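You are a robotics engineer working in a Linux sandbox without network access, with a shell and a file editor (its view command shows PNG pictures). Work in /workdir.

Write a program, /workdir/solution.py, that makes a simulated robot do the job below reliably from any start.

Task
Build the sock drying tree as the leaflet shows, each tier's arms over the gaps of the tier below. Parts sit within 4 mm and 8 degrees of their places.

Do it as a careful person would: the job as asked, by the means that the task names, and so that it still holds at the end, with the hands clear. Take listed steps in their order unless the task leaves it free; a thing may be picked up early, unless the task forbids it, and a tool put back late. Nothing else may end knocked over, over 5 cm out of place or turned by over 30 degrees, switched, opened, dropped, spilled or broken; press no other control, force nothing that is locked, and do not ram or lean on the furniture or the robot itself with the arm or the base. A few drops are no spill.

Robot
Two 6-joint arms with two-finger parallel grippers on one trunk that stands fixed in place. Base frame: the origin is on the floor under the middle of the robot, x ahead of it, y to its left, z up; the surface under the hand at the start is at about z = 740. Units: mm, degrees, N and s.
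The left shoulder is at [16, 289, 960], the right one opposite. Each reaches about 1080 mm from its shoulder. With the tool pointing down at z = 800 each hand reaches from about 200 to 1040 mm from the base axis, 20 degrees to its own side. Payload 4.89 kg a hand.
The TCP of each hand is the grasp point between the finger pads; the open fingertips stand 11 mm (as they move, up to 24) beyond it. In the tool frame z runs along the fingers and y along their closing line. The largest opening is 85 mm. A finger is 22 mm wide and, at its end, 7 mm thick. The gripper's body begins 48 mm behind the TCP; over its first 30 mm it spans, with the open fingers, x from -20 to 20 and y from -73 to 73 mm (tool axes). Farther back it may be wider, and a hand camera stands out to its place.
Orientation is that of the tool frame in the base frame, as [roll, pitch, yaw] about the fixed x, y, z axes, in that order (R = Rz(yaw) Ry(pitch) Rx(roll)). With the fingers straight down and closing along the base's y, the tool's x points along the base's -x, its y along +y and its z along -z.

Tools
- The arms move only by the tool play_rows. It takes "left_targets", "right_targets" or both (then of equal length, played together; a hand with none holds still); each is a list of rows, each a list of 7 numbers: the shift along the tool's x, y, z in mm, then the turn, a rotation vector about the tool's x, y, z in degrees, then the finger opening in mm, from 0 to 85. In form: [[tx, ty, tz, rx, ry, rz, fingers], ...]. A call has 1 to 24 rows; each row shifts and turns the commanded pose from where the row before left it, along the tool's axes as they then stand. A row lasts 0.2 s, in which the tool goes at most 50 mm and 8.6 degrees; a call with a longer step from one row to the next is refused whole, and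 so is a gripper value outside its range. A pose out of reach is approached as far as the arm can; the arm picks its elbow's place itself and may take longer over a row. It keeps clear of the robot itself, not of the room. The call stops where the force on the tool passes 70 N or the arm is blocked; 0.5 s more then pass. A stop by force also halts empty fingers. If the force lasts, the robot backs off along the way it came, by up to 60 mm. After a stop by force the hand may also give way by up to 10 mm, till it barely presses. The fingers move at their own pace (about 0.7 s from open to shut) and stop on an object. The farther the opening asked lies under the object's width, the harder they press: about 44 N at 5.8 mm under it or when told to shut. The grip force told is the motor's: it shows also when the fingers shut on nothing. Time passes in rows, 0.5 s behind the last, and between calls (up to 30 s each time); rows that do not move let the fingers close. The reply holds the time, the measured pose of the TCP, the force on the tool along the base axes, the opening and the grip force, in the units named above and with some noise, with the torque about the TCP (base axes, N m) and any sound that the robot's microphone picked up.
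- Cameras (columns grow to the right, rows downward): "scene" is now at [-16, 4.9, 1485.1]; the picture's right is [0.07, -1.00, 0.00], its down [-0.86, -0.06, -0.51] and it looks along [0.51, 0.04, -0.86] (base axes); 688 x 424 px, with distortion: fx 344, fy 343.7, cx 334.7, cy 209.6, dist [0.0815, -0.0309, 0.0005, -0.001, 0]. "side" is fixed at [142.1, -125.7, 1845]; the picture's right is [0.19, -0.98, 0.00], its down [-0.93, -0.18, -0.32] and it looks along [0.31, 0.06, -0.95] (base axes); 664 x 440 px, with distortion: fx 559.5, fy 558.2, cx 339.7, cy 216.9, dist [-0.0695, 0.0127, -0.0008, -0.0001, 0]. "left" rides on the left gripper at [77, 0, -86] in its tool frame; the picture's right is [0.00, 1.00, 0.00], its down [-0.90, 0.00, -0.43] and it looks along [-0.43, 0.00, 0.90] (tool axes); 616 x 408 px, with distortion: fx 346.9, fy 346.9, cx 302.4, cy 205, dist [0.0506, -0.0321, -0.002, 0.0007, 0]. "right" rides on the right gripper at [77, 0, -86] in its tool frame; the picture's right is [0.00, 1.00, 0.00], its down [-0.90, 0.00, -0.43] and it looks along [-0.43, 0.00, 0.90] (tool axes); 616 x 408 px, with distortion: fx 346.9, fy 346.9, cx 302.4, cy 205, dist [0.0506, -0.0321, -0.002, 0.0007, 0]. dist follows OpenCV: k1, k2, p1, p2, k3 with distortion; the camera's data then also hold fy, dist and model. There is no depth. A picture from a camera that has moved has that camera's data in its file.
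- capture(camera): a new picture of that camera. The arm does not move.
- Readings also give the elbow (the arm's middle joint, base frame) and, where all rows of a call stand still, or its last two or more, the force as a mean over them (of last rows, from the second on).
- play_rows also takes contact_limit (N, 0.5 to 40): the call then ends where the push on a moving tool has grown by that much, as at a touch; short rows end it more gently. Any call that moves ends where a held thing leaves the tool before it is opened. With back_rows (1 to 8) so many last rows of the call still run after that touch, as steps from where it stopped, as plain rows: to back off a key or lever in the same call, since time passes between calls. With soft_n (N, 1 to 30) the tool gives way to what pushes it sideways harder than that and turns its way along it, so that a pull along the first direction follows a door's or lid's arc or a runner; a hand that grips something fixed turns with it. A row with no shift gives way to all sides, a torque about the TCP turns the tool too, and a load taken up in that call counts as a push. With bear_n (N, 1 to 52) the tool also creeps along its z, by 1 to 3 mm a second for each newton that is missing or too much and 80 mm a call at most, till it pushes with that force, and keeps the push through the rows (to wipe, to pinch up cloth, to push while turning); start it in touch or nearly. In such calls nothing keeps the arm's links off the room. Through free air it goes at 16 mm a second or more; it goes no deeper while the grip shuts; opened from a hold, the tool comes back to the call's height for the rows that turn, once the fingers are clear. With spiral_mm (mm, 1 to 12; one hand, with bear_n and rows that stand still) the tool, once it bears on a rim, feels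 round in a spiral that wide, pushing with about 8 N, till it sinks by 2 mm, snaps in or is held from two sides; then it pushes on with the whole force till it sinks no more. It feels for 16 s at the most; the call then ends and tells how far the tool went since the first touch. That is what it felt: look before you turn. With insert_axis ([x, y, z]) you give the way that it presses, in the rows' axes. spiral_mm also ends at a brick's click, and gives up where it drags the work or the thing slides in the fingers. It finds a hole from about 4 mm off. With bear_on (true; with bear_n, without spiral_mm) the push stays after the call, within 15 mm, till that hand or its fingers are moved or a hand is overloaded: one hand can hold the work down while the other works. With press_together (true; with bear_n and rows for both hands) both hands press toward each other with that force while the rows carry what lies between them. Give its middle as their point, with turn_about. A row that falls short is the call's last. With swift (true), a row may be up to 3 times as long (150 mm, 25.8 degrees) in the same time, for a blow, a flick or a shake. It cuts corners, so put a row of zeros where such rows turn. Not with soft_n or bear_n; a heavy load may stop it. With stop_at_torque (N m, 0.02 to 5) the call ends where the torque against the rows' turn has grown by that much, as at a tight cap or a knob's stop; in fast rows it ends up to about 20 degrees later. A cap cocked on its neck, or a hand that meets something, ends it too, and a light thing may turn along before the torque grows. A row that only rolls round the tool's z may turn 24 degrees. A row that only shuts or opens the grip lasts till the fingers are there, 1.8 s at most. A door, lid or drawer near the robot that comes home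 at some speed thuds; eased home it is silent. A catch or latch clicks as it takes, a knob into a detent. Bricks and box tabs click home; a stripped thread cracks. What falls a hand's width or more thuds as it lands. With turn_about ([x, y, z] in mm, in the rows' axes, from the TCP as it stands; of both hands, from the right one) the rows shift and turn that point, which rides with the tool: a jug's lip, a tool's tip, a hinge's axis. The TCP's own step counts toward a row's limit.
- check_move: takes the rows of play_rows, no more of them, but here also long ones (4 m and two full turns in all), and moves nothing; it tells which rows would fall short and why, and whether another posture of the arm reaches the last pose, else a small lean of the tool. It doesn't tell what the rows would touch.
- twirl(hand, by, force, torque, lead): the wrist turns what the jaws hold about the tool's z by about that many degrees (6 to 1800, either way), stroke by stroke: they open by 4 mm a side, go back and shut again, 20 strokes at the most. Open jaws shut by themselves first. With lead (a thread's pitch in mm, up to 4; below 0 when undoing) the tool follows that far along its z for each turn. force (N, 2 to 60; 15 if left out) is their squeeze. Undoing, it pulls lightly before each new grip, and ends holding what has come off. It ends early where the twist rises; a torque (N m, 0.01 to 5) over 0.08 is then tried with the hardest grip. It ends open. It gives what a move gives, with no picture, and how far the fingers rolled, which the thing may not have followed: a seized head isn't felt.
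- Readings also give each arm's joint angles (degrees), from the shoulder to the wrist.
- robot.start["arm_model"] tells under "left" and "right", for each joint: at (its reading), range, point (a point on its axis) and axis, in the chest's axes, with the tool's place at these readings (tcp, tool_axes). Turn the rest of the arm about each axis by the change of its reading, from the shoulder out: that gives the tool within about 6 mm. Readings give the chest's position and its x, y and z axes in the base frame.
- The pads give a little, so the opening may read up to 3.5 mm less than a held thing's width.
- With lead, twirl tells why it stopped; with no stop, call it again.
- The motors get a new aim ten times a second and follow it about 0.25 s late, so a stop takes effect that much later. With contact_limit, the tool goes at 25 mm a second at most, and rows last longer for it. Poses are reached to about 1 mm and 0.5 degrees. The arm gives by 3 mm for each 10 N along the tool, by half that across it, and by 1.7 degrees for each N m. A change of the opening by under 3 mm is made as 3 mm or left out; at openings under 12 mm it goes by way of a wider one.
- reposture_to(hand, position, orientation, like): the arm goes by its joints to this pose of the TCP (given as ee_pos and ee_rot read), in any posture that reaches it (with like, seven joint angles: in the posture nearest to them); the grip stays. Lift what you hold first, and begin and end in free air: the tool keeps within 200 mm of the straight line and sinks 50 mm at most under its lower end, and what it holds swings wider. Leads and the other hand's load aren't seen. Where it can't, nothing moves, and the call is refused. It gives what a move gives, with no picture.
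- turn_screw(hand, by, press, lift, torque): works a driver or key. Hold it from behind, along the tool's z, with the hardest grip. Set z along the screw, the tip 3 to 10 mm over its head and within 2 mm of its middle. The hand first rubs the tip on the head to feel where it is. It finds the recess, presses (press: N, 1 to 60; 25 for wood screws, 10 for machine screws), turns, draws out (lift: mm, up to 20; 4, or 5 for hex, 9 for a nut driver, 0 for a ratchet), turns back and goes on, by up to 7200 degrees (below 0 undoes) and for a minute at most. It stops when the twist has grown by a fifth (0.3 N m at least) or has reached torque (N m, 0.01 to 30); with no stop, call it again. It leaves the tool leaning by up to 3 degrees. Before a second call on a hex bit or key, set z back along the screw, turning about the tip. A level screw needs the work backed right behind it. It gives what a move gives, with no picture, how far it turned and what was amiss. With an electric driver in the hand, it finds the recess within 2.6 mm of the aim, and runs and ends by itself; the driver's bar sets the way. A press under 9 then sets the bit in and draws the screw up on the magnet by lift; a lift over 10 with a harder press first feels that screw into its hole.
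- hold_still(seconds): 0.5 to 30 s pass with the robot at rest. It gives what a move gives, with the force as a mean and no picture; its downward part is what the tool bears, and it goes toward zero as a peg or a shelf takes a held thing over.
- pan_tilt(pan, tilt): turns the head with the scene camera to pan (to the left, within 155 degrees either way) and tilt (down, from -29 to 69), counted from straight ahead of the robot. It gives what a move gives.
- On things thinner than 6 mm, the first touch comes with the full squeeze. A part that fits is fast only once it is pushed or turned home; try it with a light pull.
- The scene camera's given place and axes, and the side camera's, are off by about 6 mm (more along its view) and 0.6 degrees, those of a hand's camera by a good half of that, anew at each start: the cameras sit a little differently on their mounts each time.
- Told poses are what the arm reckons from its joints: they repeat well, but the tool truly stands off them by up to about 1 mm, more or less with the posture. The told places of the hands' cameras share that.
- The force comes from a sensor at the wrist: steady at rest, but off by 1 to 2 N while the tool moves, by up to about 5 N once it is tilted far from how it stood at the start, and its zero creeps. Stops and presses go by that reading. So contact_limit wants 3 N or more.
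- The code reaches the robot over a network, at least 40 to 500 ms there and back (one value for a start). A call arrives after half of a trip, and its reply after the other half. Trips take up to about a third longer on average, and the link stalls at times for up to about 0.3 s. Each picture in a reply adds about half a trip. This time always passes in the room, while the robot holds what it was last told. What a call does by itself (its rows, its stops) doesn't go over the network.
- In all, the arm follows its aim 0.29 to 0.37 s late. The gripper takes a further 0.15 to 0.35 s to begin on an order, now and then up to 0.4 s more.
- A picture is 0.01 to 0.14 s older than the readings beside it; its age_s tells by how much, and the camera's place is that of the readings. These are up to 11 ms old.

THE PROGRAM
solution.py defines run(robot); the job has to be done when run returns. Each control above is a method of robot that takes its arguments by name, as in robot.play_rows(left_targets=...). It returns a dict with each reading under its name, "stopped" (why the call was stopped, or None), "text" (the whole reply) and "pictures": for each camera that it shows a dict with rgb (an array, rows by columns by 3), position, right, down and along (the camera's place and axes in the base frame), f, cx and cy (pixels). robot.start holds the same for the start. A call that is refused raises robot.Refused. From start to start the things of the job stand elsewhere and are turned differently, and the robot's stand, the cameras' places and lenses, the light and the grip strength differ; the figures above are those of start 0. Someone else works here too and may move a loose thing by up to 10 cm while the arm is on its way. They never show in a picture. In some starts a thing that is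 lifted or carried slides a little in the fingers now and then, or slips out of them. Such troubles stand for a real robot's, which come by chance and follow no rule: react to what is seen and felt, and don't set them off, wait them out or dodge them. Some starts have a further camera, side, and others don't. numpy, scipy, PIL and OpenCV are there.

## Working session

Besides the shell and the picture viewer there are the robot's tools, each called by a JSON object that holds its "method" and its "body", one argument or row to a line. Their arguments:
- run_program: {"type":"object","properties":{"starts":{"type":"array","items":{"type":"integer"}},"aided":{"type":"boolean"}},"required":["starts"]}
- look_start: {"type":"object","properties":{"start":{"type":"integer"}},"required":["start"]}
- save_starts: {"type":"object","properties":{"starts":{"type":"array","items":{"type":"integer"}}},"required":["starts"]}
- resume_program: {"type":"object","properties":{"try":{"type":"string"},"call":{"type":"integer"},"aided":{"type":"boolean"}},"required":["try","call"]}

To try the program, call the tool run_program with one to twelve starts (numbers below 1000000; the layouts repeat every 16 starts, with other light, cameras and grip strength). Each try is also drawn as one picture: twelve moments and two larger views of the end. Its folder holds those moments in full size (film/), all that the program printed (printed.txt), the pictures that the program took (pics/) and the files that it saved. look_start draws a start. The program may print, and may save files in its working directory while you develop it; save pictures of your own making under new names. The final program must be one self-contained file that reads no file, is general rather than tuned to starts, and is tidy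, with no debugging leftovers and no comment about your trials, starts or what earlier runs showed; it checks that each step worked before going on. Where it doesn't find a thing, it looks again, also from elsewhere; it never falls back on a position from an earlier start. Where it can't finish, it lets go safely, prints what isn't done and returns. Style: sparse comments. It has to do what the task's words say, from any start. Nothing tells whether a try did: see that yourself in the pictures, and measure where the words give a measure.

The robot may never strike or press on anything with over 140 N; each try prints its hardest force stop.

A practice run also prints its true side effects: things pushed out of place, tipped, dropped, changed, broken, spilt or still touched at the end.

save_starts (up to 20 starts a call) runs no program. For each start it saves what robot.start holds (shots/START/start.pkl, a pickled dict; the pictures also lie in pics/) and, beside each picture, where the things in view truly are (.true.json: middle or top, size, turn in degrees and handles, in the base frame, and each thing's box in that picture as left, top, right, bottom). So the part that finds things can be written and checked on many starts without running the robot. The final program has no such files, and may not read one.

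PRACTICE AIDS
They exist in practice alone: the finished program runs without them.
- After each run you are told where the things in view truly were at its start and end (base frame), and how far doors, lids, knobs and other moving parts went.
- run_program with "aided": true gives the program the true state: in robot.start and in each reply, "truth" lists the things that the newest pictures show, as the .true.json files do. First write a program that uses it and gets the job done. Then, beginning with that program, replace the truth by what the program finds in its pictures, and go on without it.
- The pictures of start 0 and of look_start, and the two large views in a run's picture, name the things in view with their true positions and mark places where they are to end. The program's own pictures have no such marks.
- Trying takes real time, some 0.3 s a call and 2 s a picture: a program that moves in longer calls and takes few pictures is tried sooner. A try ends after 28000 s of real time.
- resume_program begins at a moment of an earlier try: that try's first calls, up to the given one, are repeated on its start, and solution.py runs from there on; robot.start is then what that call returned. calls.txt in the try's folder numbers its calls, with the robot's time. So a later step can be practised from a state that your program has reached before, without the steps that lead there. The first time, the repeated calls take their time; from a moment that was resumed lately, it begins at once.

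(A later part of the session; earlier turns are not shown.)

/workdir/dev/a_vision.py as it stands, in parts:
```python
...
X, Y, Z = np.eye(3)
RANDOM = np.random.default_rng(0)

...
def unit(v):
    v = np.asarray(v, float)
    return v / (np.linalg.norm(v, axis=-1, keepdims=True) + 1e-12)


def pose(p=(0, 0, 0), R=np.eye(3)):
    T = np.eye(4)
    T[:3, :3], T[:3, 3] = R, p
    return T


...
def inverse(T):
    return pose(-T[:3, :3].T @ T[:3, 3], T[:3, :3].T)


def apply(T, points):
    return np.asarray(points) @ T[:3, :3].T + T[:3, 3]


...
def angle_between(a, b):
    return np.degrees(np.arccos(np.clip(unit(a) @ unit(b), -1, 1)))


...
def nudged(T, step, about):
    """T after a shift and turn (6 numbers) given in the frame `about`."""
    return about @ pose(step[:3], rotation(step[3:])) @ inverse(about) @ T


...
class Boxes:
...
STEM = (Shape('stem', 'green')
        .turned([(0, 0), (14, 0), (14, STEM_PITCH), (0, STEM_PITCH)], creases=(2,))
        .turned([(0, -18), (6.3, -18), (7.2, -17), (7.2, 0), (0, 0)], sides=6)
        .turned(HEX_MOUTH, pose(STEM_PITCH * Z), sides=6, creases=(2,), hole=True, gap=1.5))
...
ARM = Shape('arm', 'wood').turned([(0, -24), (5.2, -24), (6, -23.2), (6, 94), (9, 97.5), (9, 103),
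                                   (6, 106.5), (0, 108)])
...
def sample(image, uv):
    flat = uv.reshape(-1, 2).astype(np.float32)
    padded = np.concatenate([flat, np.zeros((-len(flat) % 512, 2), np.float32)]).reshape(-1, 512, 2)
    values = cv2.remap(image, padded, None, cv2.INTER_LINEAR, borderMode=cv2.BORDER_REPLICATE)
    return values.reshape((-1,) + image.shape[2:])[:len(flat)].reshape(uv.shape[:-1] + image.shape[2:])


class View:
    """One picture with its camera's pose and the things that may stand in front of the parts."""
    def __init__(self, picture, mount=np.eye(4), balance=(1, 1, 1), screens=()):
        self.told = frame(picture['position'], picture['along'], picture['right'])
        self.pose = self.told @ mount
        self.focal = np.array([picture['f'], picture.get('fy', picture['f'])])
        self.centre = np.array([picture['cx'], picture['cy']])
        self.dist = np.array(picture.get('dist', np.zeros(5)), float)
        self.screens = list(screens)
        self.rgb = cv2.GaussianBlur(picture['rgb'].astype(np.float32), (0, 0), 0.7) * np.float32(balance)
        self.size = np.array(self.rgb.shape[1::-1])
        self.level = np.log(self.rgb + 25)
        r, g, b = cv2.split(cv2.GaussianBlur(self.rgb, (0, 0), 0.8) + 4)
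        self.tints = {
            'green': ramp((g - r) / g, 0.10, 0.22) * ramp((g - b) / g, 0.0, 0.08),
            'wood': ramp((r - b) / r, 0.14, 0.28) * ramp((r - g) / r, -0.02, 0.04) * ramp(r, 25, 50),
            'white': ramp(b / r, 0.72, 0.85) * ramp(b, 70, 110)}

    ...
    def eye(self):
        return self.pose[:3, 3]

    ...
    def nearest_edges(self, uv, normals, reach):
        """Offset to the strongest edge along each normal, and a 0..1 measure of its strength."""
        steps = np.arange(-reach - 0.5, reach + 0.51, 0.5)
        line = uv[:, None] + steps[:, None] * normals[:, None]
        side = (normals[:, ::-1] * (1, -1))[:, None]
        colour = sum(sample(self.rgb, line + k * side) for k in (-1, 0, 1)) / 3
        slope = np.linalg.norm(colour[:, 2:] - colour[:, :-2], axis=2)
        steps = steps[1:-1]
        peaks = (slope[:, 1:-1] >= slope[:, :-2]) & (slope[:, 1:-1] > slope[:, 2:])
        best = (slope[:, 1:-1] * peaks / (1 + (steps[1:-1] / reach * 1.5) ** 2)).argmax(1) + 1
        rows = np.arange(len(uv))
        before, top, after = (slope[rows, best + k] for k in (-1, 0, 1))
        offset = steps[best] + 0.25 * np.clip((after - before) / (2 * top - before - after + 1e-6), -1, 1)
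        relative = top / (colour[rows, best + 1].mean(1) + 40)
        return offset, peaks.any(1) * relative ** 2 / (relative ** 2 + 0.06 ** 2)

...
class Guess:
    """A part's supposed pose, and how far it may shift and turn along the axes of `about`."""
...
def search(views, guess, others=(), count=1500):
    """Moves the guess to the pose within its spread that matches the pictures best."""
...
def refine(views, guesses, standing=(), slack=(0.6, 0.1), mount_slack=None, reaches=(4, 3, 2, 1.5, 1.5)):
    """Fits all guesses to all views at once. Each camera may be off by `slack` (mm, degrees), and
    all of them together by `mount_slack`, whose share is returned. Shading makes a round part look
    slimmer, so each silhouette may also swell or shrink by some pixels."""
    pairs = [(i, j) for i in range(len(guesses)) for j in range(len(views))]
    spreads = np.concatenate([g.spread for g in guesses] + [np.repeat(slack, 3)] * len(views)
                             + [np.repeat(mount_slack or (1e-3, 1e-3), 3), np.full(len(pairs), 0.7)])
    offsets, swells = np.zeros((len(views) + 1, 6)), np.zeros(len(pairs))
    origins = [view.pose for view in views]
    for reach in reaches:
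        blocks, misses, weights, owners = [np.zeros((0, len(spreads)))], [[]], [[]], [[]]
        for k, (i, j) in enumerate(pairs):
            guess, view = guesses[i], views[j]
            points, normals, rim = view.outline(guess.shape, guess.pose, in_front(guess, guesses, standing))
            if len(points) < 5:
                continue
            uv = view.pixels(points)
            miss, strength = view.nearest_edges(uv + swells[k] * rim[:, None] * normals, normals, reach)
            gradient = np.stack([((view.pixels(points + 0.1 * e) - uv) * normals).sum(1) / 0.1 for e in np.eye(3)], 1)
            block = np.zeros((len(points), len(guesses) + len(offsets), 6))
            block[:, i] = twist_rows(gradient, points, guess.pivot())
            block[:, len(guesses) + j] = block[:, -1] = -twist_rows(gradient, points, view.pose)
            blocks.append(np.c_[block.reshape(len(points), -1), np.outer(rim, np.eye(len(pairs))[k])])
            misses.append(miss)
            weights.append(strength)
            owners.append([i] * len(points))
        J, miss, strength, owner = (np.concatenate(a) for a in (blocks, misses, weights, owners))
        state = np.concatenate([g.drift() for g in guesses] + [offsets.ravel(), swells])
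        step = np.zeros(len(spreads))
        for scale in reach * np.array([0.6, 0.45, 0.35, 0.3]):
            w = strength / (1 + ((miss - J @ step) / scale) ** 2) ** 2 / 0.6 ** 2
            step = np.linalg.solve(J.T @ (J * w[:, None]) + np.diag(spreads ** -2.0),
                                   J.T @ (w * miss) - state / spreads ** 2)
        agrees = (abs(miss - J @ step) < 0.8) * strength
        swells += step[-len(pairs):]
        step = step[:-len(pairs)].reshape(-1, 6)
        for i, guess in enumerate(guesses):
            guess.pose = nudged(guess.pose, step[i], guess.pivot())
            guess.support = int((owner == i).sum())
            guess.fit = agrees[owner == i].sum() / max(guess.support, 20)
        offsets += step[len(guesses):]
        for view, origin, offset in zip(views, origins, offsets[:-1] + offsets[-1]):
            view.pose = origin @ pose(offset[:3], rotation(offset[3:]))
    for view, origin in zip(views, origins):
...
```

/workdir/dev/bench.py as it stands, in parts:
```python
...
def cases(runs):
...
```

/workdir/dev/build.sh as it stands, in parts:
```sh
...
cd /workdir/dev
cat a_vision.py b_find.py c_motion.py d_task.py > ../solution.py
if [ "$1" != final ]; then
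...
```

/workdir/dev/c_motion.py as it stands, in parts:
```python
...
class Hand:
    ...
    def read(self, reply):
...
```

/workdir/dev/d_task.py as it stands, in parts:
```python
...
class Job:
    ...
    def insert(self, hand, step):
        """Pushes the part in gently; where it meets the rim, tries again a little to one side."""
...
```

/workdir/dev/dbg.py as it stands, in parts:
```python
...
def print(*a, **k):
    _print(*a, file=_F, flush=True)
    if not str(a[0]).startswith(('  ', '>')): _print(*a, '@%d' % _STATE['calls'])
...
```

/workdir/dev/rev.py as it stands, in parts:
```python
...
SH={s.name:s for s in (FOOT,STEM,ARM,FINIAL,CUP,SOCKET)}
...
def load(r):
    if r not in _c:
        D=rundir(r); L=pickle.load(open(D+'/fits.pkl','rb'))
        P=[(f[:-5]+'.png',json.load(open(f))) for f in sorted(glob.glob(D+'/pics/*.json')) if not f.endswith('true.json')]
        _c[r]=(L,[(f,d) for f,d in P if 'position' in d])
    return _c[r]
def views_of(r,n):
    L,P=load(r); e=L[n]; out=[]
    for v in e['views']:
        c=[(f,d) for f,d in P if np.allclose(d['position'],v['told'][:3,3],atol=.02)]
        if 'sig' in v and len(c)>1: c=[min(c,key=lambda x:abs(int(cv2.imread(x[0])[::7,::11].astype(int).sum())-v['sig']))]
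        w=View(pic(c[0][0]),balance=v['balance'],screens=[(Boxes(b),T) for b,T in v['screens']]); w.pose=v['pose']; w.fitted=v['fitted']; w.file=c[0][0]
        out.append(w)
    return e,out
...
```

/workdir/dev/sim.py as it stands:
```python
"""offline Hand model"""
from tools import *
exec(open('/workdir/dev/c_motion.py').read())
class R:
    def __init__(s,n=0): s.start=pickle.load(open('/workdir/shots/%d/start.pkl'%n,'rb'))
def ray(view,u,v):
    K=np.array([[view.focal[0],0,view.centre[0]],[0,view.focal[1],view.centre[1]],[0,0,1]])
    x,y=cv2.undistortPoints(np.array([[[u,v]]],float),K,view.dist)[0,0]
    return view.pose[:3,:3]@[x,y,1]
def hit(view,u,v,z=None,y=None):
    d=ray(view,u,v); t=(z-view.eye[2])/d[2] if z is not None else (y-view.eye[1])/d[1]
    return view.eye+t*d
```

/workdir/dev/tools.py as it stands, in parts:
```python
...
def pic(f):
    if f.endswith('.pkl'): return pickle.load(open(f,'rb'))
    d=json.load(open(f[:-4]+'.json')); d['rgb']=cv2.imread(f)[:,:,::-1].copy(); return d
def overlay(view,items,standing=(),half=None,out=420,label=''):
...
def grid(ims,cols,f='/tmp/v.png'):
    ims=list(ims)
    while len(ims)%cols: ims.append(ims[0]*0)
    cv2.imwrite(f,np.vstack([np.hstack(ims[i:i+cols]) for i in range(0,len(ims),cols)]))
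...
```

View /tmp/v1.png

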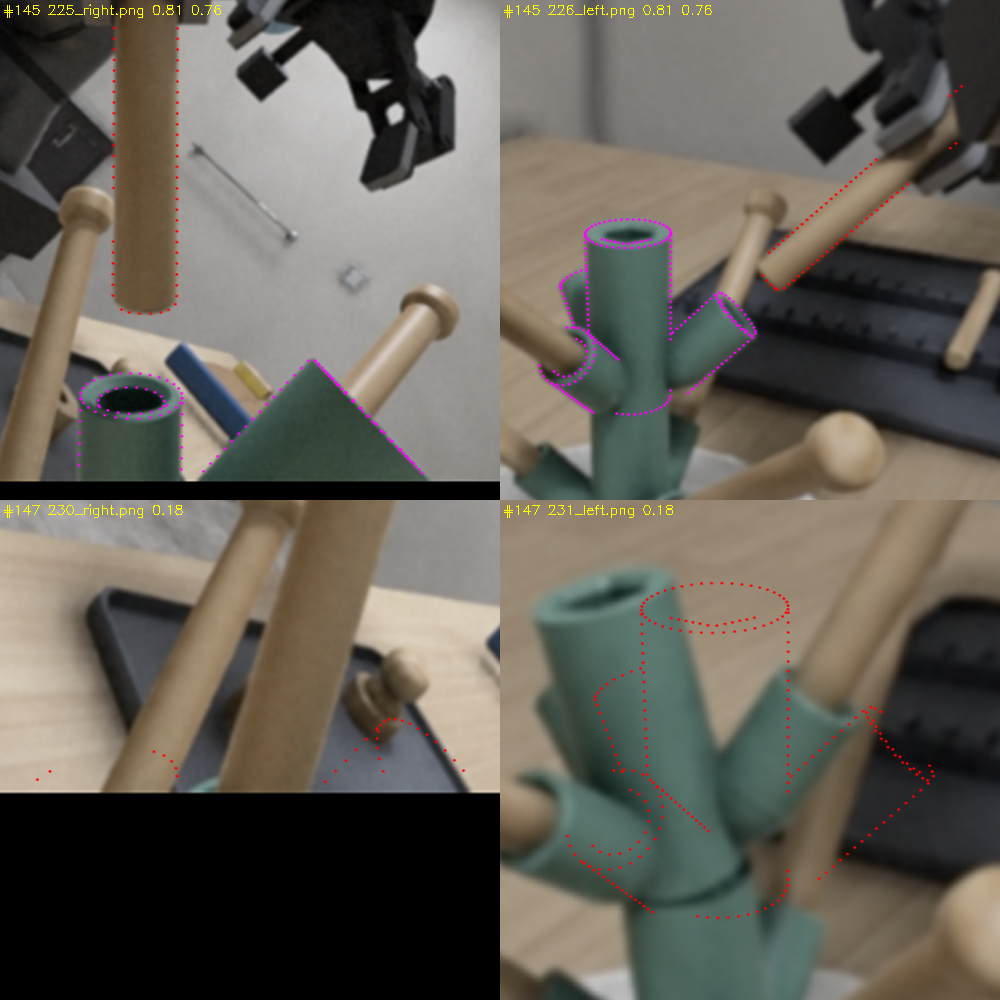

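View /tmp/v2.png

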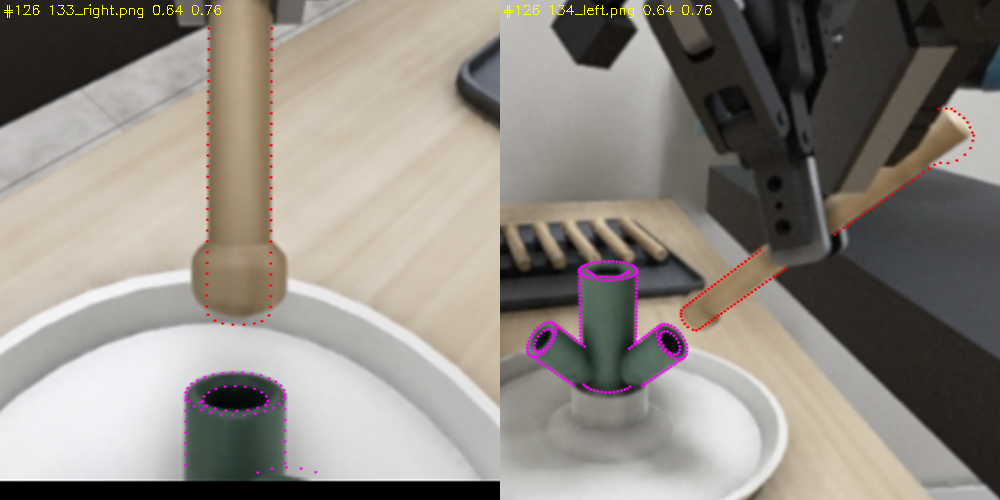

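View /tmp/v3.png

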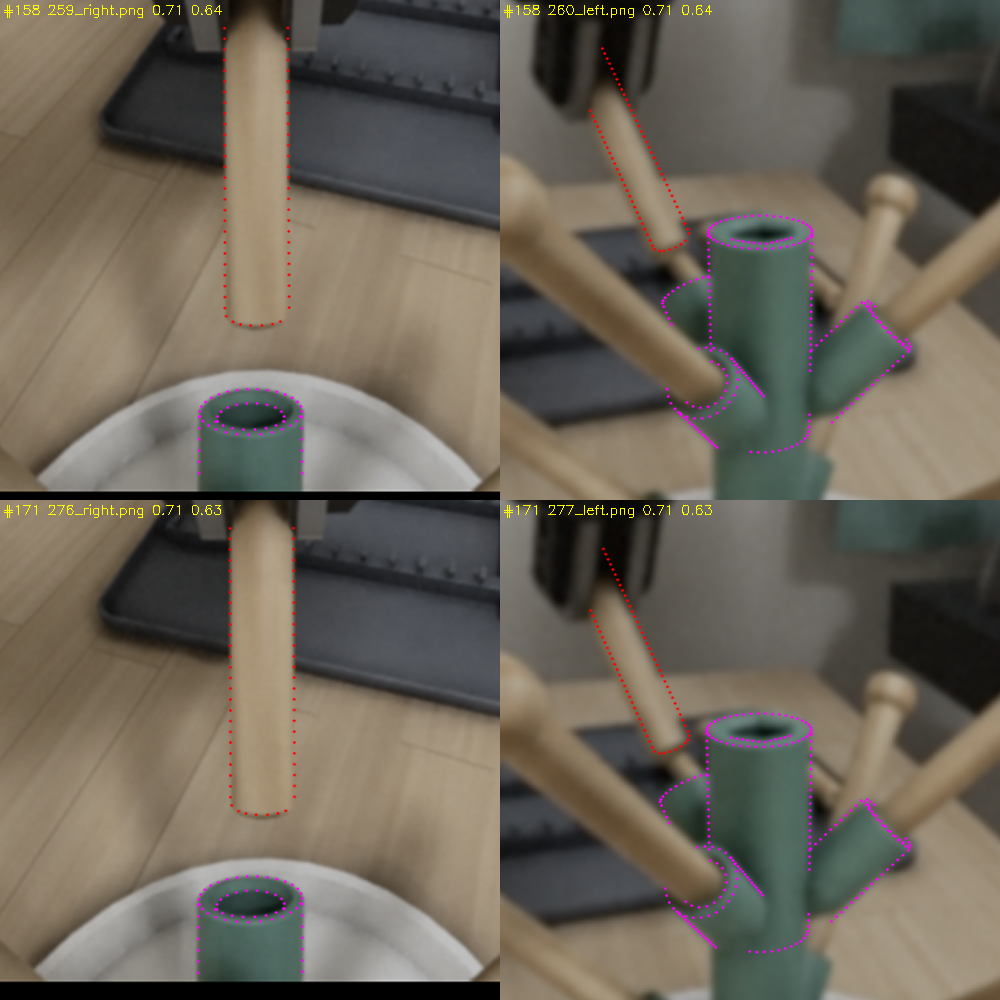

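```bash
cd /workdir/dev
cat tools.py; grep -n "fit_stored arm" ../runs/013_start1/log.txt | cut -c1-130 | head -24; grep -n "insert right arm/2" -A4 ../runs/013_start6/log.txt | tail -5 | cut -c1-200; python3 - <<'E'
import pickle
s=pickle.load(open('/workdir/shots/0/start.pkl','rb'))
print(s['arm_model']['right']); print(s['arm_model']['left']['range'])
E
```

```text
import sys,pickle,json,time,glob
sys.path.insert(0,'/workdir/dev')
from a_vision import *
np.set_printoptions(precision=2,suppress=True,linewidth=170)
def pic(f):
    if f.endswith('.pkl'): return pickle.load(open(f,'rb'))
    d=json.load(open(f[:-4]+'.json')); d['rgb']=cv2.imread(f)[:,:,::-1].copy(); return d
def overlay(view,items,standing=(),half=None,out=420,label=''):
    keep=view.pose; view.pose=getattr(view,'fitted',keep)
    uv=[view.pixels(view.outline(s,T,[o for o in items if o[1] is not T]+list(standing))[0]) for s,T in items]
    view.pose=keep
    a=np.vstack(uv)
    if len(a)==0: a=np.array([[0,0],view.size])
    c=(a.max(0)+a.min(0))/2; half=half or (a.max(0)-a.min(0)).max()/2+15; sc=out/2/half
    M=np.array([[-sc,0,(c[0]+half)*sc],[0,-sc,(c[1]+half)*sc]])
    im=cv2.warpAffine(np.uint8(255*np.clip(view.rgb[:,:,::-1]/255,0,1)**.8),M,(out,out),flags=cv2.INTER_CUBIC)
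    for u,col in zip(uv,[(0,0,255),(255,0,255),(255,128,0)]*9):
        for p in u@M[:,:2].T+M[:,2]: cv2.circle(im,(int(p[0]*16),int(p[1]*16)),12,col,-1,cv2.LINE_AA,4)
    cv2.putText(im,label,(3,14),0,.45,(0,255,255),1)
    return im
def grid(ims,cols,f='/tmp/v.png'):
    ims=list(ims)
    while len(ims)%cols: ims.append(ims[0]*0)
    cv2.imwrite(f,np.vstack([np.hstack(ims[i:i+cols]) for i in range(0,len(ims),cols)]))
def desc(T): return '%s yaw %.1f z %s'%(T[:3,3].round(2),bearing(T[:3,0]),T[:3,2].round(3).tolist())
exec(open('/workdir/dev/b_find.py').read())
137:   fit#84 fit_stored arm 0.81/146 [290.6, -376.2, 762.2] d[-3.2, 3.0, -0.2, -0.0, -0.0, 1.2] 
138:   fit#85 fit_stored arm 0.96/143 [277.4, -294.3, 762.0] d[-3.0, 1.9, -0.3, -0.1, -0.0, 1.2] 
139:   fit#86 fit_stored arm 0.81/145 [355.1, -365.6, 762.3] d[1.1, -0.5, -0.0, 0.1, 0.0, -2.5] 
140:   fit#87 fit_stored arm 0.96/144 [341.8, -283.6, 762.1] d[1.5, -1.3, -0.3, 0.0, 0.0, -2.7] 
141:   fit#88 fit_stored arm 0.70/144 [418.3, -356.0, 762.4] d[2.5, -2.8, 0.1, 0.0, 0.0, -0.8] 
142:   fit#89 fit_stored arm 0.83/143 [405.0, -272.5, 762.4] d[2.6, -2.3, 0.0, -0.0, -0.0, -0.9] 
143:   fit#90 fit_stored arm 0.71/147 [513.6, -339.7, 762.4] d[-0.2, 5.4, 0.0, 0.0, 0.0, -0.8] 
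144:   fit#91 fit_stored arm 0.83/141 [500.9, -257.6, 762.1] d[0.5, 4.6, -0.2, -0.0, -0.0, -0.8] 
145:   fit#92 fit_stored arm 0.77/134 [448.9, -349.1, 762.3] d[1.1, 6.1, -0.0, 0.0, 0.0, -0.8] 
146:   fit#93 fit_stored arm 0.81/132 [435.7, -267.6, 762.4] d[1.3, 4.6, 0.0, 0.0, 0.0, -0.8] 
147:   fit#94 fit_stored arm 0.68/146 [482.0, -345.9, 762.3] d[0.1, 5.3, 0.0, 0.1, 0.0, -0.7] 
148:   fit#95 fit_stored arm 0.81/142 [468.6, -263.6, 762.4] d[0.3, 4.6, 0.0, 0.1, 0.0, -0.8] 
149:   fit#96 fit_stored arm 0.81/147 [323.1, -371.0, 762.4] d[-2.5, 0.2, 0.1, -0.0, -0.0, 1.0] 
150:   fit#97 fit_stored arm 0.97/143 [310.4, -288.7, 761.9] d[-2.1, -0.5, -0.4, -0.1, -0.0, 1.0] 
151:   fit#98 fit_stored arm 0.82/145 [545.1, -333.9, 762.1] d[1.5, 3.3, -0.3, -0.1, -0.0, -1.0] 
152:   fit#99 fit_stored arm 0.81/142 [531.7, -252.4, 762.2] d[1.2, 1.8, -0.1, -0.0, -0.0, -1.0] 
153:   fit#100 fit_stored arm 0.79/143 [386.7, -360.5, 762.4] d[-3.1, 0.7, 0.0, 0.0, 0.0, -0.8] 
154:   fit#101 fit_stored arm 0.96/142 [373.7, -278.4, 762.2] d[-2.7, -0.2, -0.2, -0.0, -0.0, -0.9] 
155:   fit#102 fit_stored arm 0.40/122 [557.4, -262.7, 762.6] d[0.2, -7.4, -0.1, -0.5, -0.1, 6.4] 
156:   fit#103 fit_stored arm 0.32/125 [544.5, -176.1, 762.0] d[-0.9, -4.0, -0.1, -0.4, -0.1, 5.7] 
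157:   fit#104 fit_stored arm 0.49/152 [386.8, -377.4, 762.3] d[-2.8, -1.1, -0.1, -0.0, 0.1, 1.0] 
158:   fit#105 fit_stored arm 0.49/151 [468.7, -364.3, 762.4] d[-3.8, -1.2, -0.0, 0.0, -0.0, 1.1] 
160:   fit#106 fit_stored arm 0.87/125 [542.8, -333.8, 762.1] d[-2.4, 0.1, -0.1, -0.1, -0.0, 0.1] 
333:> insert right arm/2 t=446 call=210 cpu=60
334-   fit#151 fit_beside_tree stem 0.63/307 [446.8, 66.3, 836.4] d[-0.2, -0.2, -0.2, 0.0, 0.1, 1.2] 
335-   fit#152 fit_beside_tree arm 0.63/132 [467.8, 7.2, 899.4] d[0.7, 0.1, -4.2, -0.1, -0.4, 0.2] | stem 0.62/307 [446.8, 66.3, 836.3] d[-0.2, -0.2, -0.3, 0.0, 0.1, 1.1] 
336-   fit#153 fit_beside_tree arm 0.62/128 [468.0, 6.6, 900.1] d[-0.2, 0.1, -4.4, -0.1, -0.1, 0.2] | stem 0.63/307 [446.8, 66.3, 836.3] d[-0.2, -0.2, -0.3, 0.0, 0.1, 1.1] 
337-   play r 2  [477.6 -19.4 936.3] e [-0.7 -0.2  0.1] 0.2 F [-0.3  0.3 -0.6] w 11.5 
{'at': [-12.33, 12.6, 0.0, 90.45, 103.03, 90.0, -12.31], 'range': [[-170.0, 170.0], [-95.0, 112.0], [0.0, 0.0], [2.0, 164.0], [-66.0, 273.0], [-170.0, 170.0], [-175.0, 175.0]], 'point': [[60.0, -420.0, 0.0], [89.5, -285.2, 0.0], [89.5, -285.2, 0.0], [152.1, -433.0, 414.8], [525.2, -514.5, 326.3], [552.3, -390.4, 326.3], [649.9, -411.8, 226.2]], 'axis': [[0.0, 0.0, 1.0], [0.2135, 0.9769, 0.0], [0.0, 0.0, 0.0], [0.2135, 0.9769, 0.0], [-0.2135, -0.9769, 0.0], [-0.9769, 0.2135, 0.0003], [-0.0003, 0.0, -1.0]], 'slides': [False, False, False, False, False, False, False], 'tcp': [649.9, -411.7, 84.2], 'tool_axes': [[-1.0, 0.0002, 0.0003], [0.0002, 1.0, 0.0], [-0.0003, 0.0, -1.0]]}
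[[-170.0, 170.0], [-95.0, 112.0], [0.0, 0.0], [2.0, 164.0], [-66.0, 273.0], [-170.0, 170.0], [-175.0, 175.0]]
```

View /workdir/start0/pics/000_scene.png

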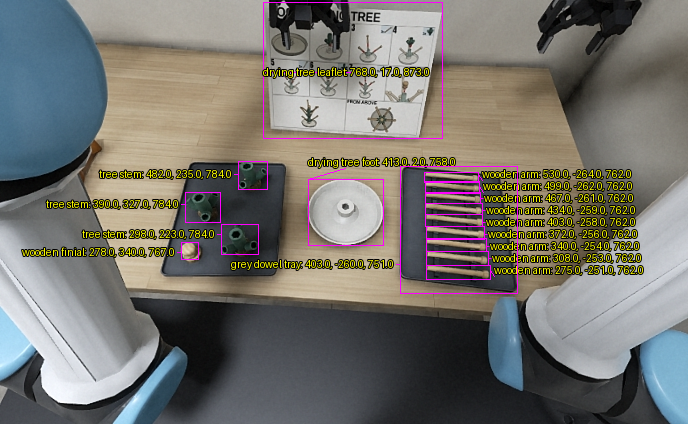

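```bash
cd /workdir/dev; cat > /tmp/a.py <<'E'
import sys; sys.path.insert(0,'/workdir/dev')
from rev import *
e,V=views_of('13/6',152)
g=e['guesses']
ims=[]
for T,lab in ((g[0]['prior'],'prior'),(g[0]['pose'],'fit')):
  for v in V:
    if lab=='prior': k=v.fitted; v.fitted=v.pose
    ims.append(overlay(v,[(ARM,T)],[(STEM,g[1]['pose'])],half=110 if v is V[0] else 42,out=520,label=lab))
    if lab=='prior': v.fitted=k
grid(ims,2)
for v in V: print(inverse(v.pose)@v.fitted, v.eye)
E
python3 /tmp/a.py
```

```text
[[ 1.   -0.    0.    0.24]
 [ 0.    1.   -0.   -0.3 ]
 [-0.    0.    1.   -0.06]
 [ 0.    0.    0.    1.  ]] [438.76  77.63 996.85]
[[ 1.   -0.   -0.   -0.03]
 [ 0.    1.    0.    0.41]
 [ 0.   -0.    1.    0.16]
 [ 0.    0.    0.    1.  ]] [521.74 341.05 993.35]
```

View /tmp/v.png

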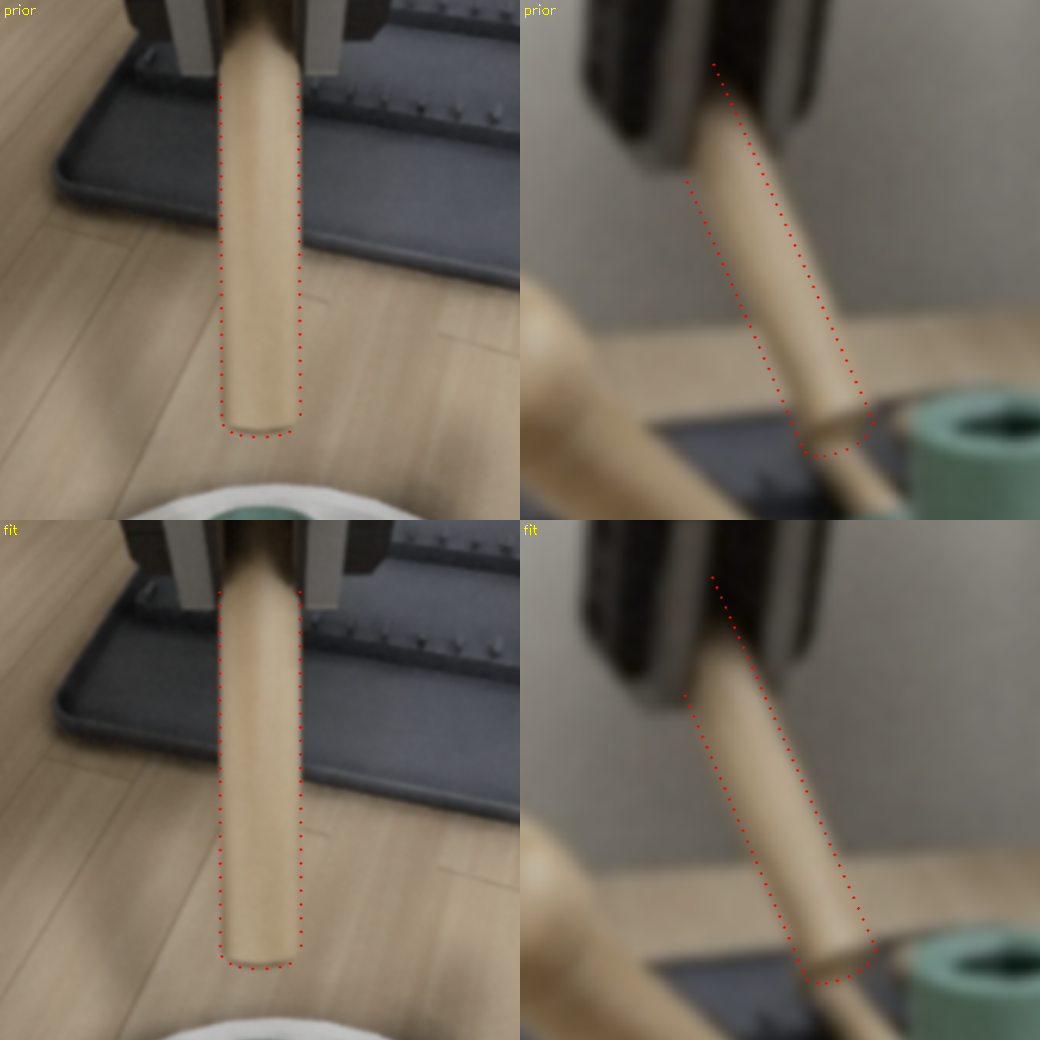

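```bash
cd /workdir/dev; cat bench.py b2.py
```

```text
from rev import *
import pickle
def cases(runs):
    out=[]
    for r in runs:
        L,_=load(r); last=None
        for n,e in enumerate(L):
            g=e['guesses'][0]
            if e['who']=='fit_stored': last=n
            if last is not None and e['who']=='fit_beside_tree' and g['name']=='arm' and g['spread'][0]==5:
                e,V=views_of(r,n); out.append((r,n,e,V)); last=None
    return out
if __name__=='__main__':
    C=cases(['9/2','9/3']+['10/%d'%s for s in (4,5,6,7,9)])
    pickle.dump([(r,n,e,[v.file for v in V]) for r,n,e,V in C],open('/tmp/cases.pkl','wb')); print(len(C))
    for r,n,e,V in C:
        g=e['guesses'][0]; D=inverse(g['prior'])@g['pose']; tip=apply(inverse(g['about']),apply(g['pose'],-24*Z))-apply(inverse(g['about']),apply(g['prior'],-24*Z))
        ax=g['prior'][:3,2]; aside=wrap(bearing(V[1].eye-g['pose'][:3,3])-bearing(ax))
        print(r,n,'perp %.1f side %.1f ax %.1f'%((tip[0]-tip[2])*.707,tip[1],(tip[0]+tip[2])*.707),'aside %d'%aside,'%.2f'%g['fit'],end=' ;  ' )
import sys
from rev import *
import a_vision as A
from multiprocessing import Pool
C=pickle.load(open('/tmp/cases.pkl','rb'))
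def mk(c):
    r,n,e,files=c; V=[]
    for v,f in zip(e['views'],files):
        w=View(pic(f),balance=v['balance'],screens=[(Boxes(b),T) for b,T in v['screens']]); w.pose=v['pose']; V.append(w)
    return V
def armshape(crease,gap):
    P=[(0, -24), (5.2, -24), (6, -23.2), (6, 94), (9, 97.5), (9, 103),(6, 106.5), (0, 108)]
    s=Shape('arm','wood').turned(P,creases=crease)
    if gap:
        t=Shape('arm','wood').turned(P[:3]+[(6,-23.19)],creases=crease,gap=gap)
        s.edges=np.r_[s.edges,t.edges]; s.crease=np.r_[s.crease,t.crease]; s.solid=np.r_[s.solid,t.solid]
    return s
def one(args):
    i,cfg=args; c=C[i]; e=c[2]; V=mk(c); g=e['guesses'][0]; b=e['guesses'][1]
    A.SWELL=cfg['swell']; A.NOISE=cfg.get('noise',.6); S=armshape(cfg['crease'],cfg['gap']); A.ARM=S
    st=[(S if n=='arm' else SH[n],T) for n,T in e['standing']]
    rng=np.random.default_rng(i); out=[]
    for slide in (0,1):
        d=np.zeros(6)
        if slide: a=rng.uniform(0,6.28); d[[0,2,4]]=5*np.cos(a),5*np.sin(a),rng.uniform(-7,7)
        prior=nudged(g['prior'],d,g['about']); about=pose(apply(prior,42*Z),g['about'][:3,:3]); tr=[]
        for se in (0,1):
            h=Guess(S,prior,g['spread'],about); base=Guess(STEM,b['pose'],b['spread'])
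            if se: search(V,h,st+[(STEM,b['pose'])])
            refine(V,[h,base],st,**cfg.get('kw',{})); tr.append((h,refine.swells.copy()))
        h,sw=max(tr,key=lambda x:x[0].fit)
        tip=apply(inverse(g['about']),apply(h.pose,-24*Z))-apply(inverse(g['about']),apply(g['prior'],-24*Z))
        out.append([(tip[0]-tip[2])*.707,tip[1],(tip[0]+tip[2])*.707,angle_between(h.pose[:3,2],g['prior'][:3,2]),h.fit,sw[0],sw[1]])
    return out
if __name__=='__main__':
    cv2.setNumThreads(1)
    for cfg in eval(sys.argv[1]):
        with Pool(2) as p: R=np.array(p.map(one,[(i,cfg) for i in range(len(C))]))
        print(cfg)
        for k in (0,1): print('  mean',R[:,k].mean(0),'sd',R[:,k,:3].std(0),'worst perp',np.sort(abs(R[:,k,0]))[-5:],[C[i][:2] for i in np.argsort(abs(R[:,k,0]))[-3:]],'minfit %.2f'%R[:,k,4].min())
```

```bash
cd /workdir/dev; cp a_vision.py a_vision.v2; python3 - <<'E'
s=open('a_vision.py').read()
s=s.replace("""        self.level = np.log(self.rgb + 25)
""","""        self.level = np.log(self.rgb + 25)
        base = self.rgb if MODE == 0 else np.log(self.rgb + 40)
        self.vivid = np.float32(base + CHROMA * cv2.GaussianBlur(base - base.mean(2, keepdims=True), (0, 0), CBLUR))
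""")
s=s.replace("colour = sum(sample(self.rgb, line + k * side)","colour = sum(sample(self.vivid, line + k * side)")
s=s.replace("relative = top / (colour[rows, best + 1].mean(1) + 40)","relative = top / (colour[rows, best + 1].mean(1) + 40) if MODE == 0 else top")
s=s.replace("RANDOM = ","MODE, CHROMA, CBLUR, SHIFT = 0, 0, 0.5, 1e-3\nRANDOM = ")
s=s.replace("np.full(len(pairs), 0.7)])","np.tile([0.7, SHIFT, SHIFT], len(pairs))])")
s=s.replace("np.zeros(len(pairs))\n    origins","np.zeros((len(pairs), 3))\n    origins")
s=s.replace("miss, strength = view.nearest_edges(uv + swells[k] * rim[:, None] * normals, normals, reach)",
 "bias = np.c_[rim, normals]\n            miss, strength = view.nearest_edges(uv + (bias @ swells[k])[:, None] * normals, normals, reach)")
s=s.replace("np.outer(rim, np.eye(len(pairs))[k])","np.kron(np.eye(len(pairs))[k], bias)")
s=s.replace("[offsets.ravel(), swells])","[offsets.ravel(), swells.ravel()])")
s=s.replace("""        swells += step[-len(pairs):]
        step = step[:-len(pairs)].reshape(-1, 6)""","""        swells += step[-swells.size:].reshape(-1, 3)
        step = step[:-swells.size].reshape(-1, 6)""")
open('a_vision.py','w').write(s)
E
cat > b3.py <<'E'
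import sys
from rev import *
import a_vision as A
from multiprocessing import Pool
if not os.path.exists('/tmp/cases3.pkl'):
    from bench import cases
    C=cases(['9/2','9/3']+['10/%d'%s for s in (4,5,6,7,9)]+['13/%d'%s for s in (0,6,8,10,11)])
    pickle.dump([(r,n,e,[v.file for v in V]) for r,n,e,V in C],open('/tmp/cases3.pkl','wb'))
C=pickle.load(open('/tmp/cases3.pkl','rb'))
def mk(c):
    r,n,e,files=c; V=[]
    for v,f in zip(e['views'],files):
        w=View(pic(f),balance=v['balance'],screens=[(Boxes(b),T) for b,T in v['screens']]); w.pose=v['pose']; V.append(w)
    return V
def one(args):
    i,cfg=args
    for k,v in cfg.items(): setattr(A,k,v)
    c=C[i]; e=c[2]; V=mk(c); g=e['guesses'][0]; b=e['guesses'][1]
    st=[(SH[n],T) for n,T in e['standing']]
    rng=np.random.default_rng(i); out=[]
    n=unit(np.cross(g['about'][:3,1],g['prior'][:3,2]))
    for slide,tight in ((0,0),(1,0),(0,1),(1,1)):
        d=np.zeros(6); rng=np.random.default_rng(i)
        if slide: a=rng.uniform(0,6.28); d[[0,2,4]]=4*np.cos(a),4*np.sin(a),rng.uniform(-6,6)
        prior=nudged(g['prior'],d,g['about']); about=pose(apply(prior,42*Z),g['about'][:3,:3]); tr=[]
        for se in (0,1)[:2-tight]:
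            h=Guess(ARM,prior,(.5,.5,.5,.6,.4,.6) if tight else g['spread'],about); base=Guess(STEM,b['pose'],b['spread'])
            if se: search(V,h,st+[(STEM,b['pose'])],600)
            refine(V,[h,base],st,**(dict(reaches=(2,1.5,1.5)) if tight else {})); tr.append(h)
        h=max(tr,key=lambda x:x.fit)
        tip=apply(h.pose,-24*Z)-apply(g['prior'],-24*Z)
        out.append([tip@n,tip@g['about'][:3,1],tip@g['prior'][:3,2],angle_between(h.pose[:3,2],g['prior'][:3,2]),h.fit])
    return out
if __name__=='__main__':
    cv2.setNumThreads(1); print(len(C))
    for cfg in eval(sys.argv[1]):
        with Pool(2) as p: R=np.array(p.map(one,[(i,cfg) for i in range(len(C))]))
        print(cfg); np.save('/tmp/R.npy',R)
        for k in (0,1,2): print('  mean',R[:,k].mean(0),'sd',R[:,k,:3].std(0),'worst',np.sort(abs(R[:,k,0]))[-5:],[C[i][:2] for i in np.argsort(abs(R[:,k,0]))[-2:]],'minfit %.2f'%R[:,k,4].min())
        print('  gain noslide',np.sort(R[:,0,4]-R[:,2,4])[-5:],'slide',np.sort(R[:,1,4]-R[:,3,4])[:8],flush=True)
E
time python3 b3.py "[dict(MODE=0,CHROMA=0),dict(MODE=0,CHROMA=3),dict(MODE=1,CHROMA=0),dict(MODE=1,CHROMA=3)]"
```

```text
72
{'MODE': 0, 'CHROMA': 0}
  mean [-1.07  0.11  1.02  0.69  0.77] sd [1.31 0.6  0.93] worst [3.46 4.51 4.77 5.46 5.88] [('13/10', 138), ('13/11', 117)] minfit 0.61
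  mean [-1.08  0.08  1.07  0.68  0.77] sd [1.34 0.57 1.03] worst [3.54 4.5  4.71 5.47 5.86] [('13/10', 138), ('13/11', 117)] minfit 0.54
  mean [-0.26 -0.    0.18  0.3   0.6 ] sd [0.41 0.36 0.26] worst [0.86 0.87 0.92 1.04 1.05] [('13/0', 110), ('13/6', 152)] minfit 0.16
  gain noslide [0.48 0.53 0.54 0.6  0.64] slide [0.09 0.09 0.1  0.1  0.11 0.13 0.18 0.21]
{'MODE': 0, 'CHROMA': 3}
  mean [-1.04  0.13  1.05  0.68  0.84] sd [1.26 0.64 0.98] worst [3.46 4.02 4.39 5.55 5.94] [('13/10', 138), ('13/11', 117)] minfit 0.71
  mean [-1.05  0.12  1.12  0.71  0.84] sd [1.3  0.66 1.08] worst [3.5  4.32 4.46 5.55 5.93] [('13/10', 138), ('13/11', 117)] minfit 0.62
  mean [-0.28 -0.02  0.23  0.28  0.66] sd [0.42 0.36 0.27] worst [0.86 0.87 0.89 1.09 1.81] [('13/0', 110), ('13/10', 117)] minfit 0.16
  gain noslide [0.52 0.6  0.61 0.63 0.71] slide [0.05 0.09 0.09 0.1  0.11 0.15 0.16 0.22]
{'MODE': 1, 'CHROMA': 0}
  mean [-0.98  0.09  0.98  0.74  0.76] sd [1.34 0.6  0.89] worst [3.21 4.53 5.21 5.38 5.86] [('13/10', 138), ('13/11', 117)] minfit 0.63
  mean [-1.01  0.09  1.07  0.78  0.76] sd [1.42 0.62 1.  ] worst [3.25 4.49 5.38 5.85 6.27] [('13/11', 117), ('13/6', 124)] minfit 0.58
  mean [-0.24  0.02  0.19  0.29  0.59] sd [0.41 0.32 0.26] worst [0.83 0.95 0.95 0.99 1.  ] [('13/8', 110), ('13/6', 152)] minfit 0.13
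  gain noslide [0.44 0.47 0.5  0.52 0.65] slide [0.03 0.07 0.08 0.13 0.13 0.13 0.14 0.19]
{'MODE': 1, 'CHROMA': 3}
  mean [-0.85  0.09  1.04  0.79  0.83] sd [1.41 0.62 1.03] worst [3.27 4.02 4.23 5.48 6.49] [('13/10', 138), ('13/11', 117)] minfit 0.69
  mean [-0.86  0.1   1.04  0.8   0.83] sd [1.4  0.65 1.04] worst [3.31 3.69 3.93 5.49 6.48] [('13/10', 138), ('13/11', 117)] minfit 0.63
  mean [-0.17 -0.03  0.21  0.28  0.63] sd [0.39 0.33 0.3 ] worst [0.8  0.86 0.87 0.95 1.32] [('13/0', 110), ('13/10', 110)] minfit 0.13
  gain noslide [0.51 0.56 0.57 0.6  0.66] slide [0.01 0.04 0.06 0.1  0.14 0.14 0.17 0.17]
real	7m54.581s
user	15m10.418s
sys	0m3.643s
```

```bash
cd /workdir/dev; cat > /tmp/a.py <<'E'
import numpy as np,pickle
np.set_printoptions(precision=2,suppress=True,linewidth=170)
C=pickle.load(open('/tmp/cases3.pkl','rb')); R=np.load('/tmp/R.npy')
for c,r in zip(C,R):
    if abs(r[0,0])>1.9 or r[0,4]-r[2,4]>.25 or abs(r[0,0]-r[1,0])>.7: print(c[0],c[1],r[0],r[1,0].round(1),'tight',r[2,4].round(2),'logged %.2f'%c[2]['guesses'][0]['fit'])
E
python3 /tmp/a.py; for s in 0 6 8 10 11; do echo $s; grep -c "stopped in row" ../runs/013_start$s/log.txt; done
```

```text
9/2 109 [-1.91  0.07  2.58  0.61  0.83] -1.9 tight 0.61 logged 0.78
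9/2 116 [ 1.29 -0.94 -0.27  2.36  0.8 ] 1.4 tight 0.28 logged 0.74
9/2 144 [-1.04  0.95  1.86  0.22  0.92] -1.1 tight 0.55 logged 0.64
9/3 133 [0.47 1.03 2.22 0.47 0.79] 0.5 tight 0.49 logged 0.61
9/3 147 [-0.72  1.22  1.23  1.85  0.9 ] -0.7 tight 0.59 logged 0.54
10/4 110 [ 0.5  -0.43 -0.56  0.36  0.81] 0.5 tight 0.45 logged 0.61
10/4 124 [0.23 0.69 0.68 0.26 0.88] 0.3 tight 0.46 logged 0.78
10/5 152 [-1.99  1.04  1.2   0.83  0.84] -1.9 tight 0.62 logged 0.82
10/5 183 [-1.28 -1.04  1.55  0.4   0.83] -1.3 tight 0.46 logged 0.50
10/6 124 [-0.87  0.46  1.66  0.76  0.83] -0.8 tight 0.42 logged 0.75
10/7 117 [ 0.2  -0.79  1.12  0.56  0.85] 0.2 tight 0.52 logged 0.83
10/7 138 [-0.42  0.64  1.41  0.14  0.83] -0.4 tight 0.49 logged 0.66
10/7 173 [-0.67 -1.07  1.18  0.35  0.88] -0.6 tight 0.6 logged 0.55
10/9 152 [-1.25 -0.61  0.7   0.16  0.91] -1.2 tight 0.48 logged 0.81
10/9 166 [-1.43  0.9  -0.38  0.59  0.79] -2.8 tight 0.72 logged 0.70
13/0 117 [-3.27  0.1  -0.42  2.66  0.82] -3.3 tight 0.23 logged 0.83
13/0 138 [-1.77 -0.51  0.47  0.13  0.85] -1.8 tight 0.57 logged 0.74
13/0 145 [-1.91  0.7   0.1   0.79  0.83] -1.9 tight 0.35 logged 0.83
13/6 110 [-1.    0.38  1.25  1.09  0.69] -1.1 tight 0.38 logged 0.60
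13/6 124 [-4.23  0.75  1.91  1.82  0.83] -3.7 tight 0.27 logged 0.76
13/6 138 [-1.42  0.65  1.47  0.25  0.74] -1.4 tight 0.4 logged 0.68
13/6 152 [-2.63  0.    1.92  0.65  0.78] -2.7 tight 0.58 logged 0.63
13/8 110 [-0.    1.31  1.33  0.85  0.8 ] 0.0 tight 0.47 logged 0.71
13/10 110 [-1.56 -0.23  0.39  0.1   0.8 ] -1.6 tight 0.43 logged 0.78
13/10 117 [-2.2   0.58  0.32  1.94  0.82] -2.2 tight 0.26 logged 0.72
13/10 138 [-5.48  0.08 -0.64  3.17  0.76] -5.5 tight 0.45 logged 0.54
13/10 145 [ 2.33 -1.   -0.23  1.46  0.79] 2.2 tight 0.47 logged 0.81
13/11 117 [-6.49  0.25 -0.18  4.9   0.79] -6.5 tight 0.13 logged 0.50
13/11 127 [0.13 0.99 0.21 0.56 0.88] 0.1 tight 0.5 logged 0.57
13/11 141 [-1.03 -0.96  0.1   0.17  0.76] -1.0 tight 0.4 logged 0.75
13/11 148 [-4.02  1.06 -0.65  3.72  0.92] -3.9 tight 0.59 logged 0.48
0
4
6
16
8
0
10
0
11
0
```

```bash
cd /workdir/dev
cat > /tmp/a.py <<'E'
import sys; sys.path.insert(0,'/workdir/dev')
from sim import *
ims=[]
for n in range(16):
    th=json.load(open('../shots/%d/pics/000_scene.true.json'%n))['things']
    foot=np.array([t['centre'] for t in th if 'foot' in t['name']][0])
    o=[t for t in th if not any(k in t['name'] for k in ('foot','stem','arm','finial','dowel'))]
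    print(n,foot[:2],[(t['name'][-10:],(np.array(t['centre'])-foot).round().tolist(),t.get('size'),t.get('yaw')) for t in o])
    im=cv2.imread('../shots/%d/pics/000_scene.png'%n); ims.append(cv2.resize(im,(400,246),interpolation=cv2.INTER_AREA))
grid(ims,4)
E
python3 /tmp/a.py
```

```text
0 [413.   2.] [('ee leaflet', [355.0, 15.0, 115.0], [420.0, 193.0, 265.0], -90.0)]
1 [344.  -7.] [('ee leaflet', [444.0, 37.0, 115.0], [420.0, 193.0, 265.0], -108.0)]
2 [536.  -4.] [('ee leaflet', [318.0, 60.0, 115.0], [420.0, 193.0, 265.0], -109.0)]
3 [439.   4.] [('ee leaflet', [387.0, -21.0, 115.0], [420.0, 193.0, 265.0], -90.0)]
4 [526. -23.] []
5 [493. -57.] [('ee leaflet', [345.0, 43.0, 115.0], [420.0, 193.0, 265.0], -108.0)]
6 [447.  66.] [('ee leaflet', [375.0, -11.0, 115.0], [420.0, 193.0, 265.0], -90.0)]
7 [482.  46.] []
8 [385.  19.] [('ee leaflet', [386.0, -8.0, 115.0], [420.0, 193.0, 265.0], -78.0)]
9 [505.  52.] [('ee leaflet', [311.0, -48.0, 115.0], [420.0, 193.0, 265.0], -99.0)]
10 [485.  35.] [('ee leaflet', [353.0, 71.0, 115.0], [420.0, 193.0, 265.0], -92.0)]
11 [615. -61.] []
12 [477.  45.] [('ee leaflet', [358.0, 35.0, 115.0], [420.0, 193.0, 265.0], -82.0)]
13 [453. -33.] []
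14 [486.  84.] [('ee leaflet', [288.0, -80.0, 115.0], [420.0, 193.0, 265.0], -93.0)]
15 [603.  46.] []
```

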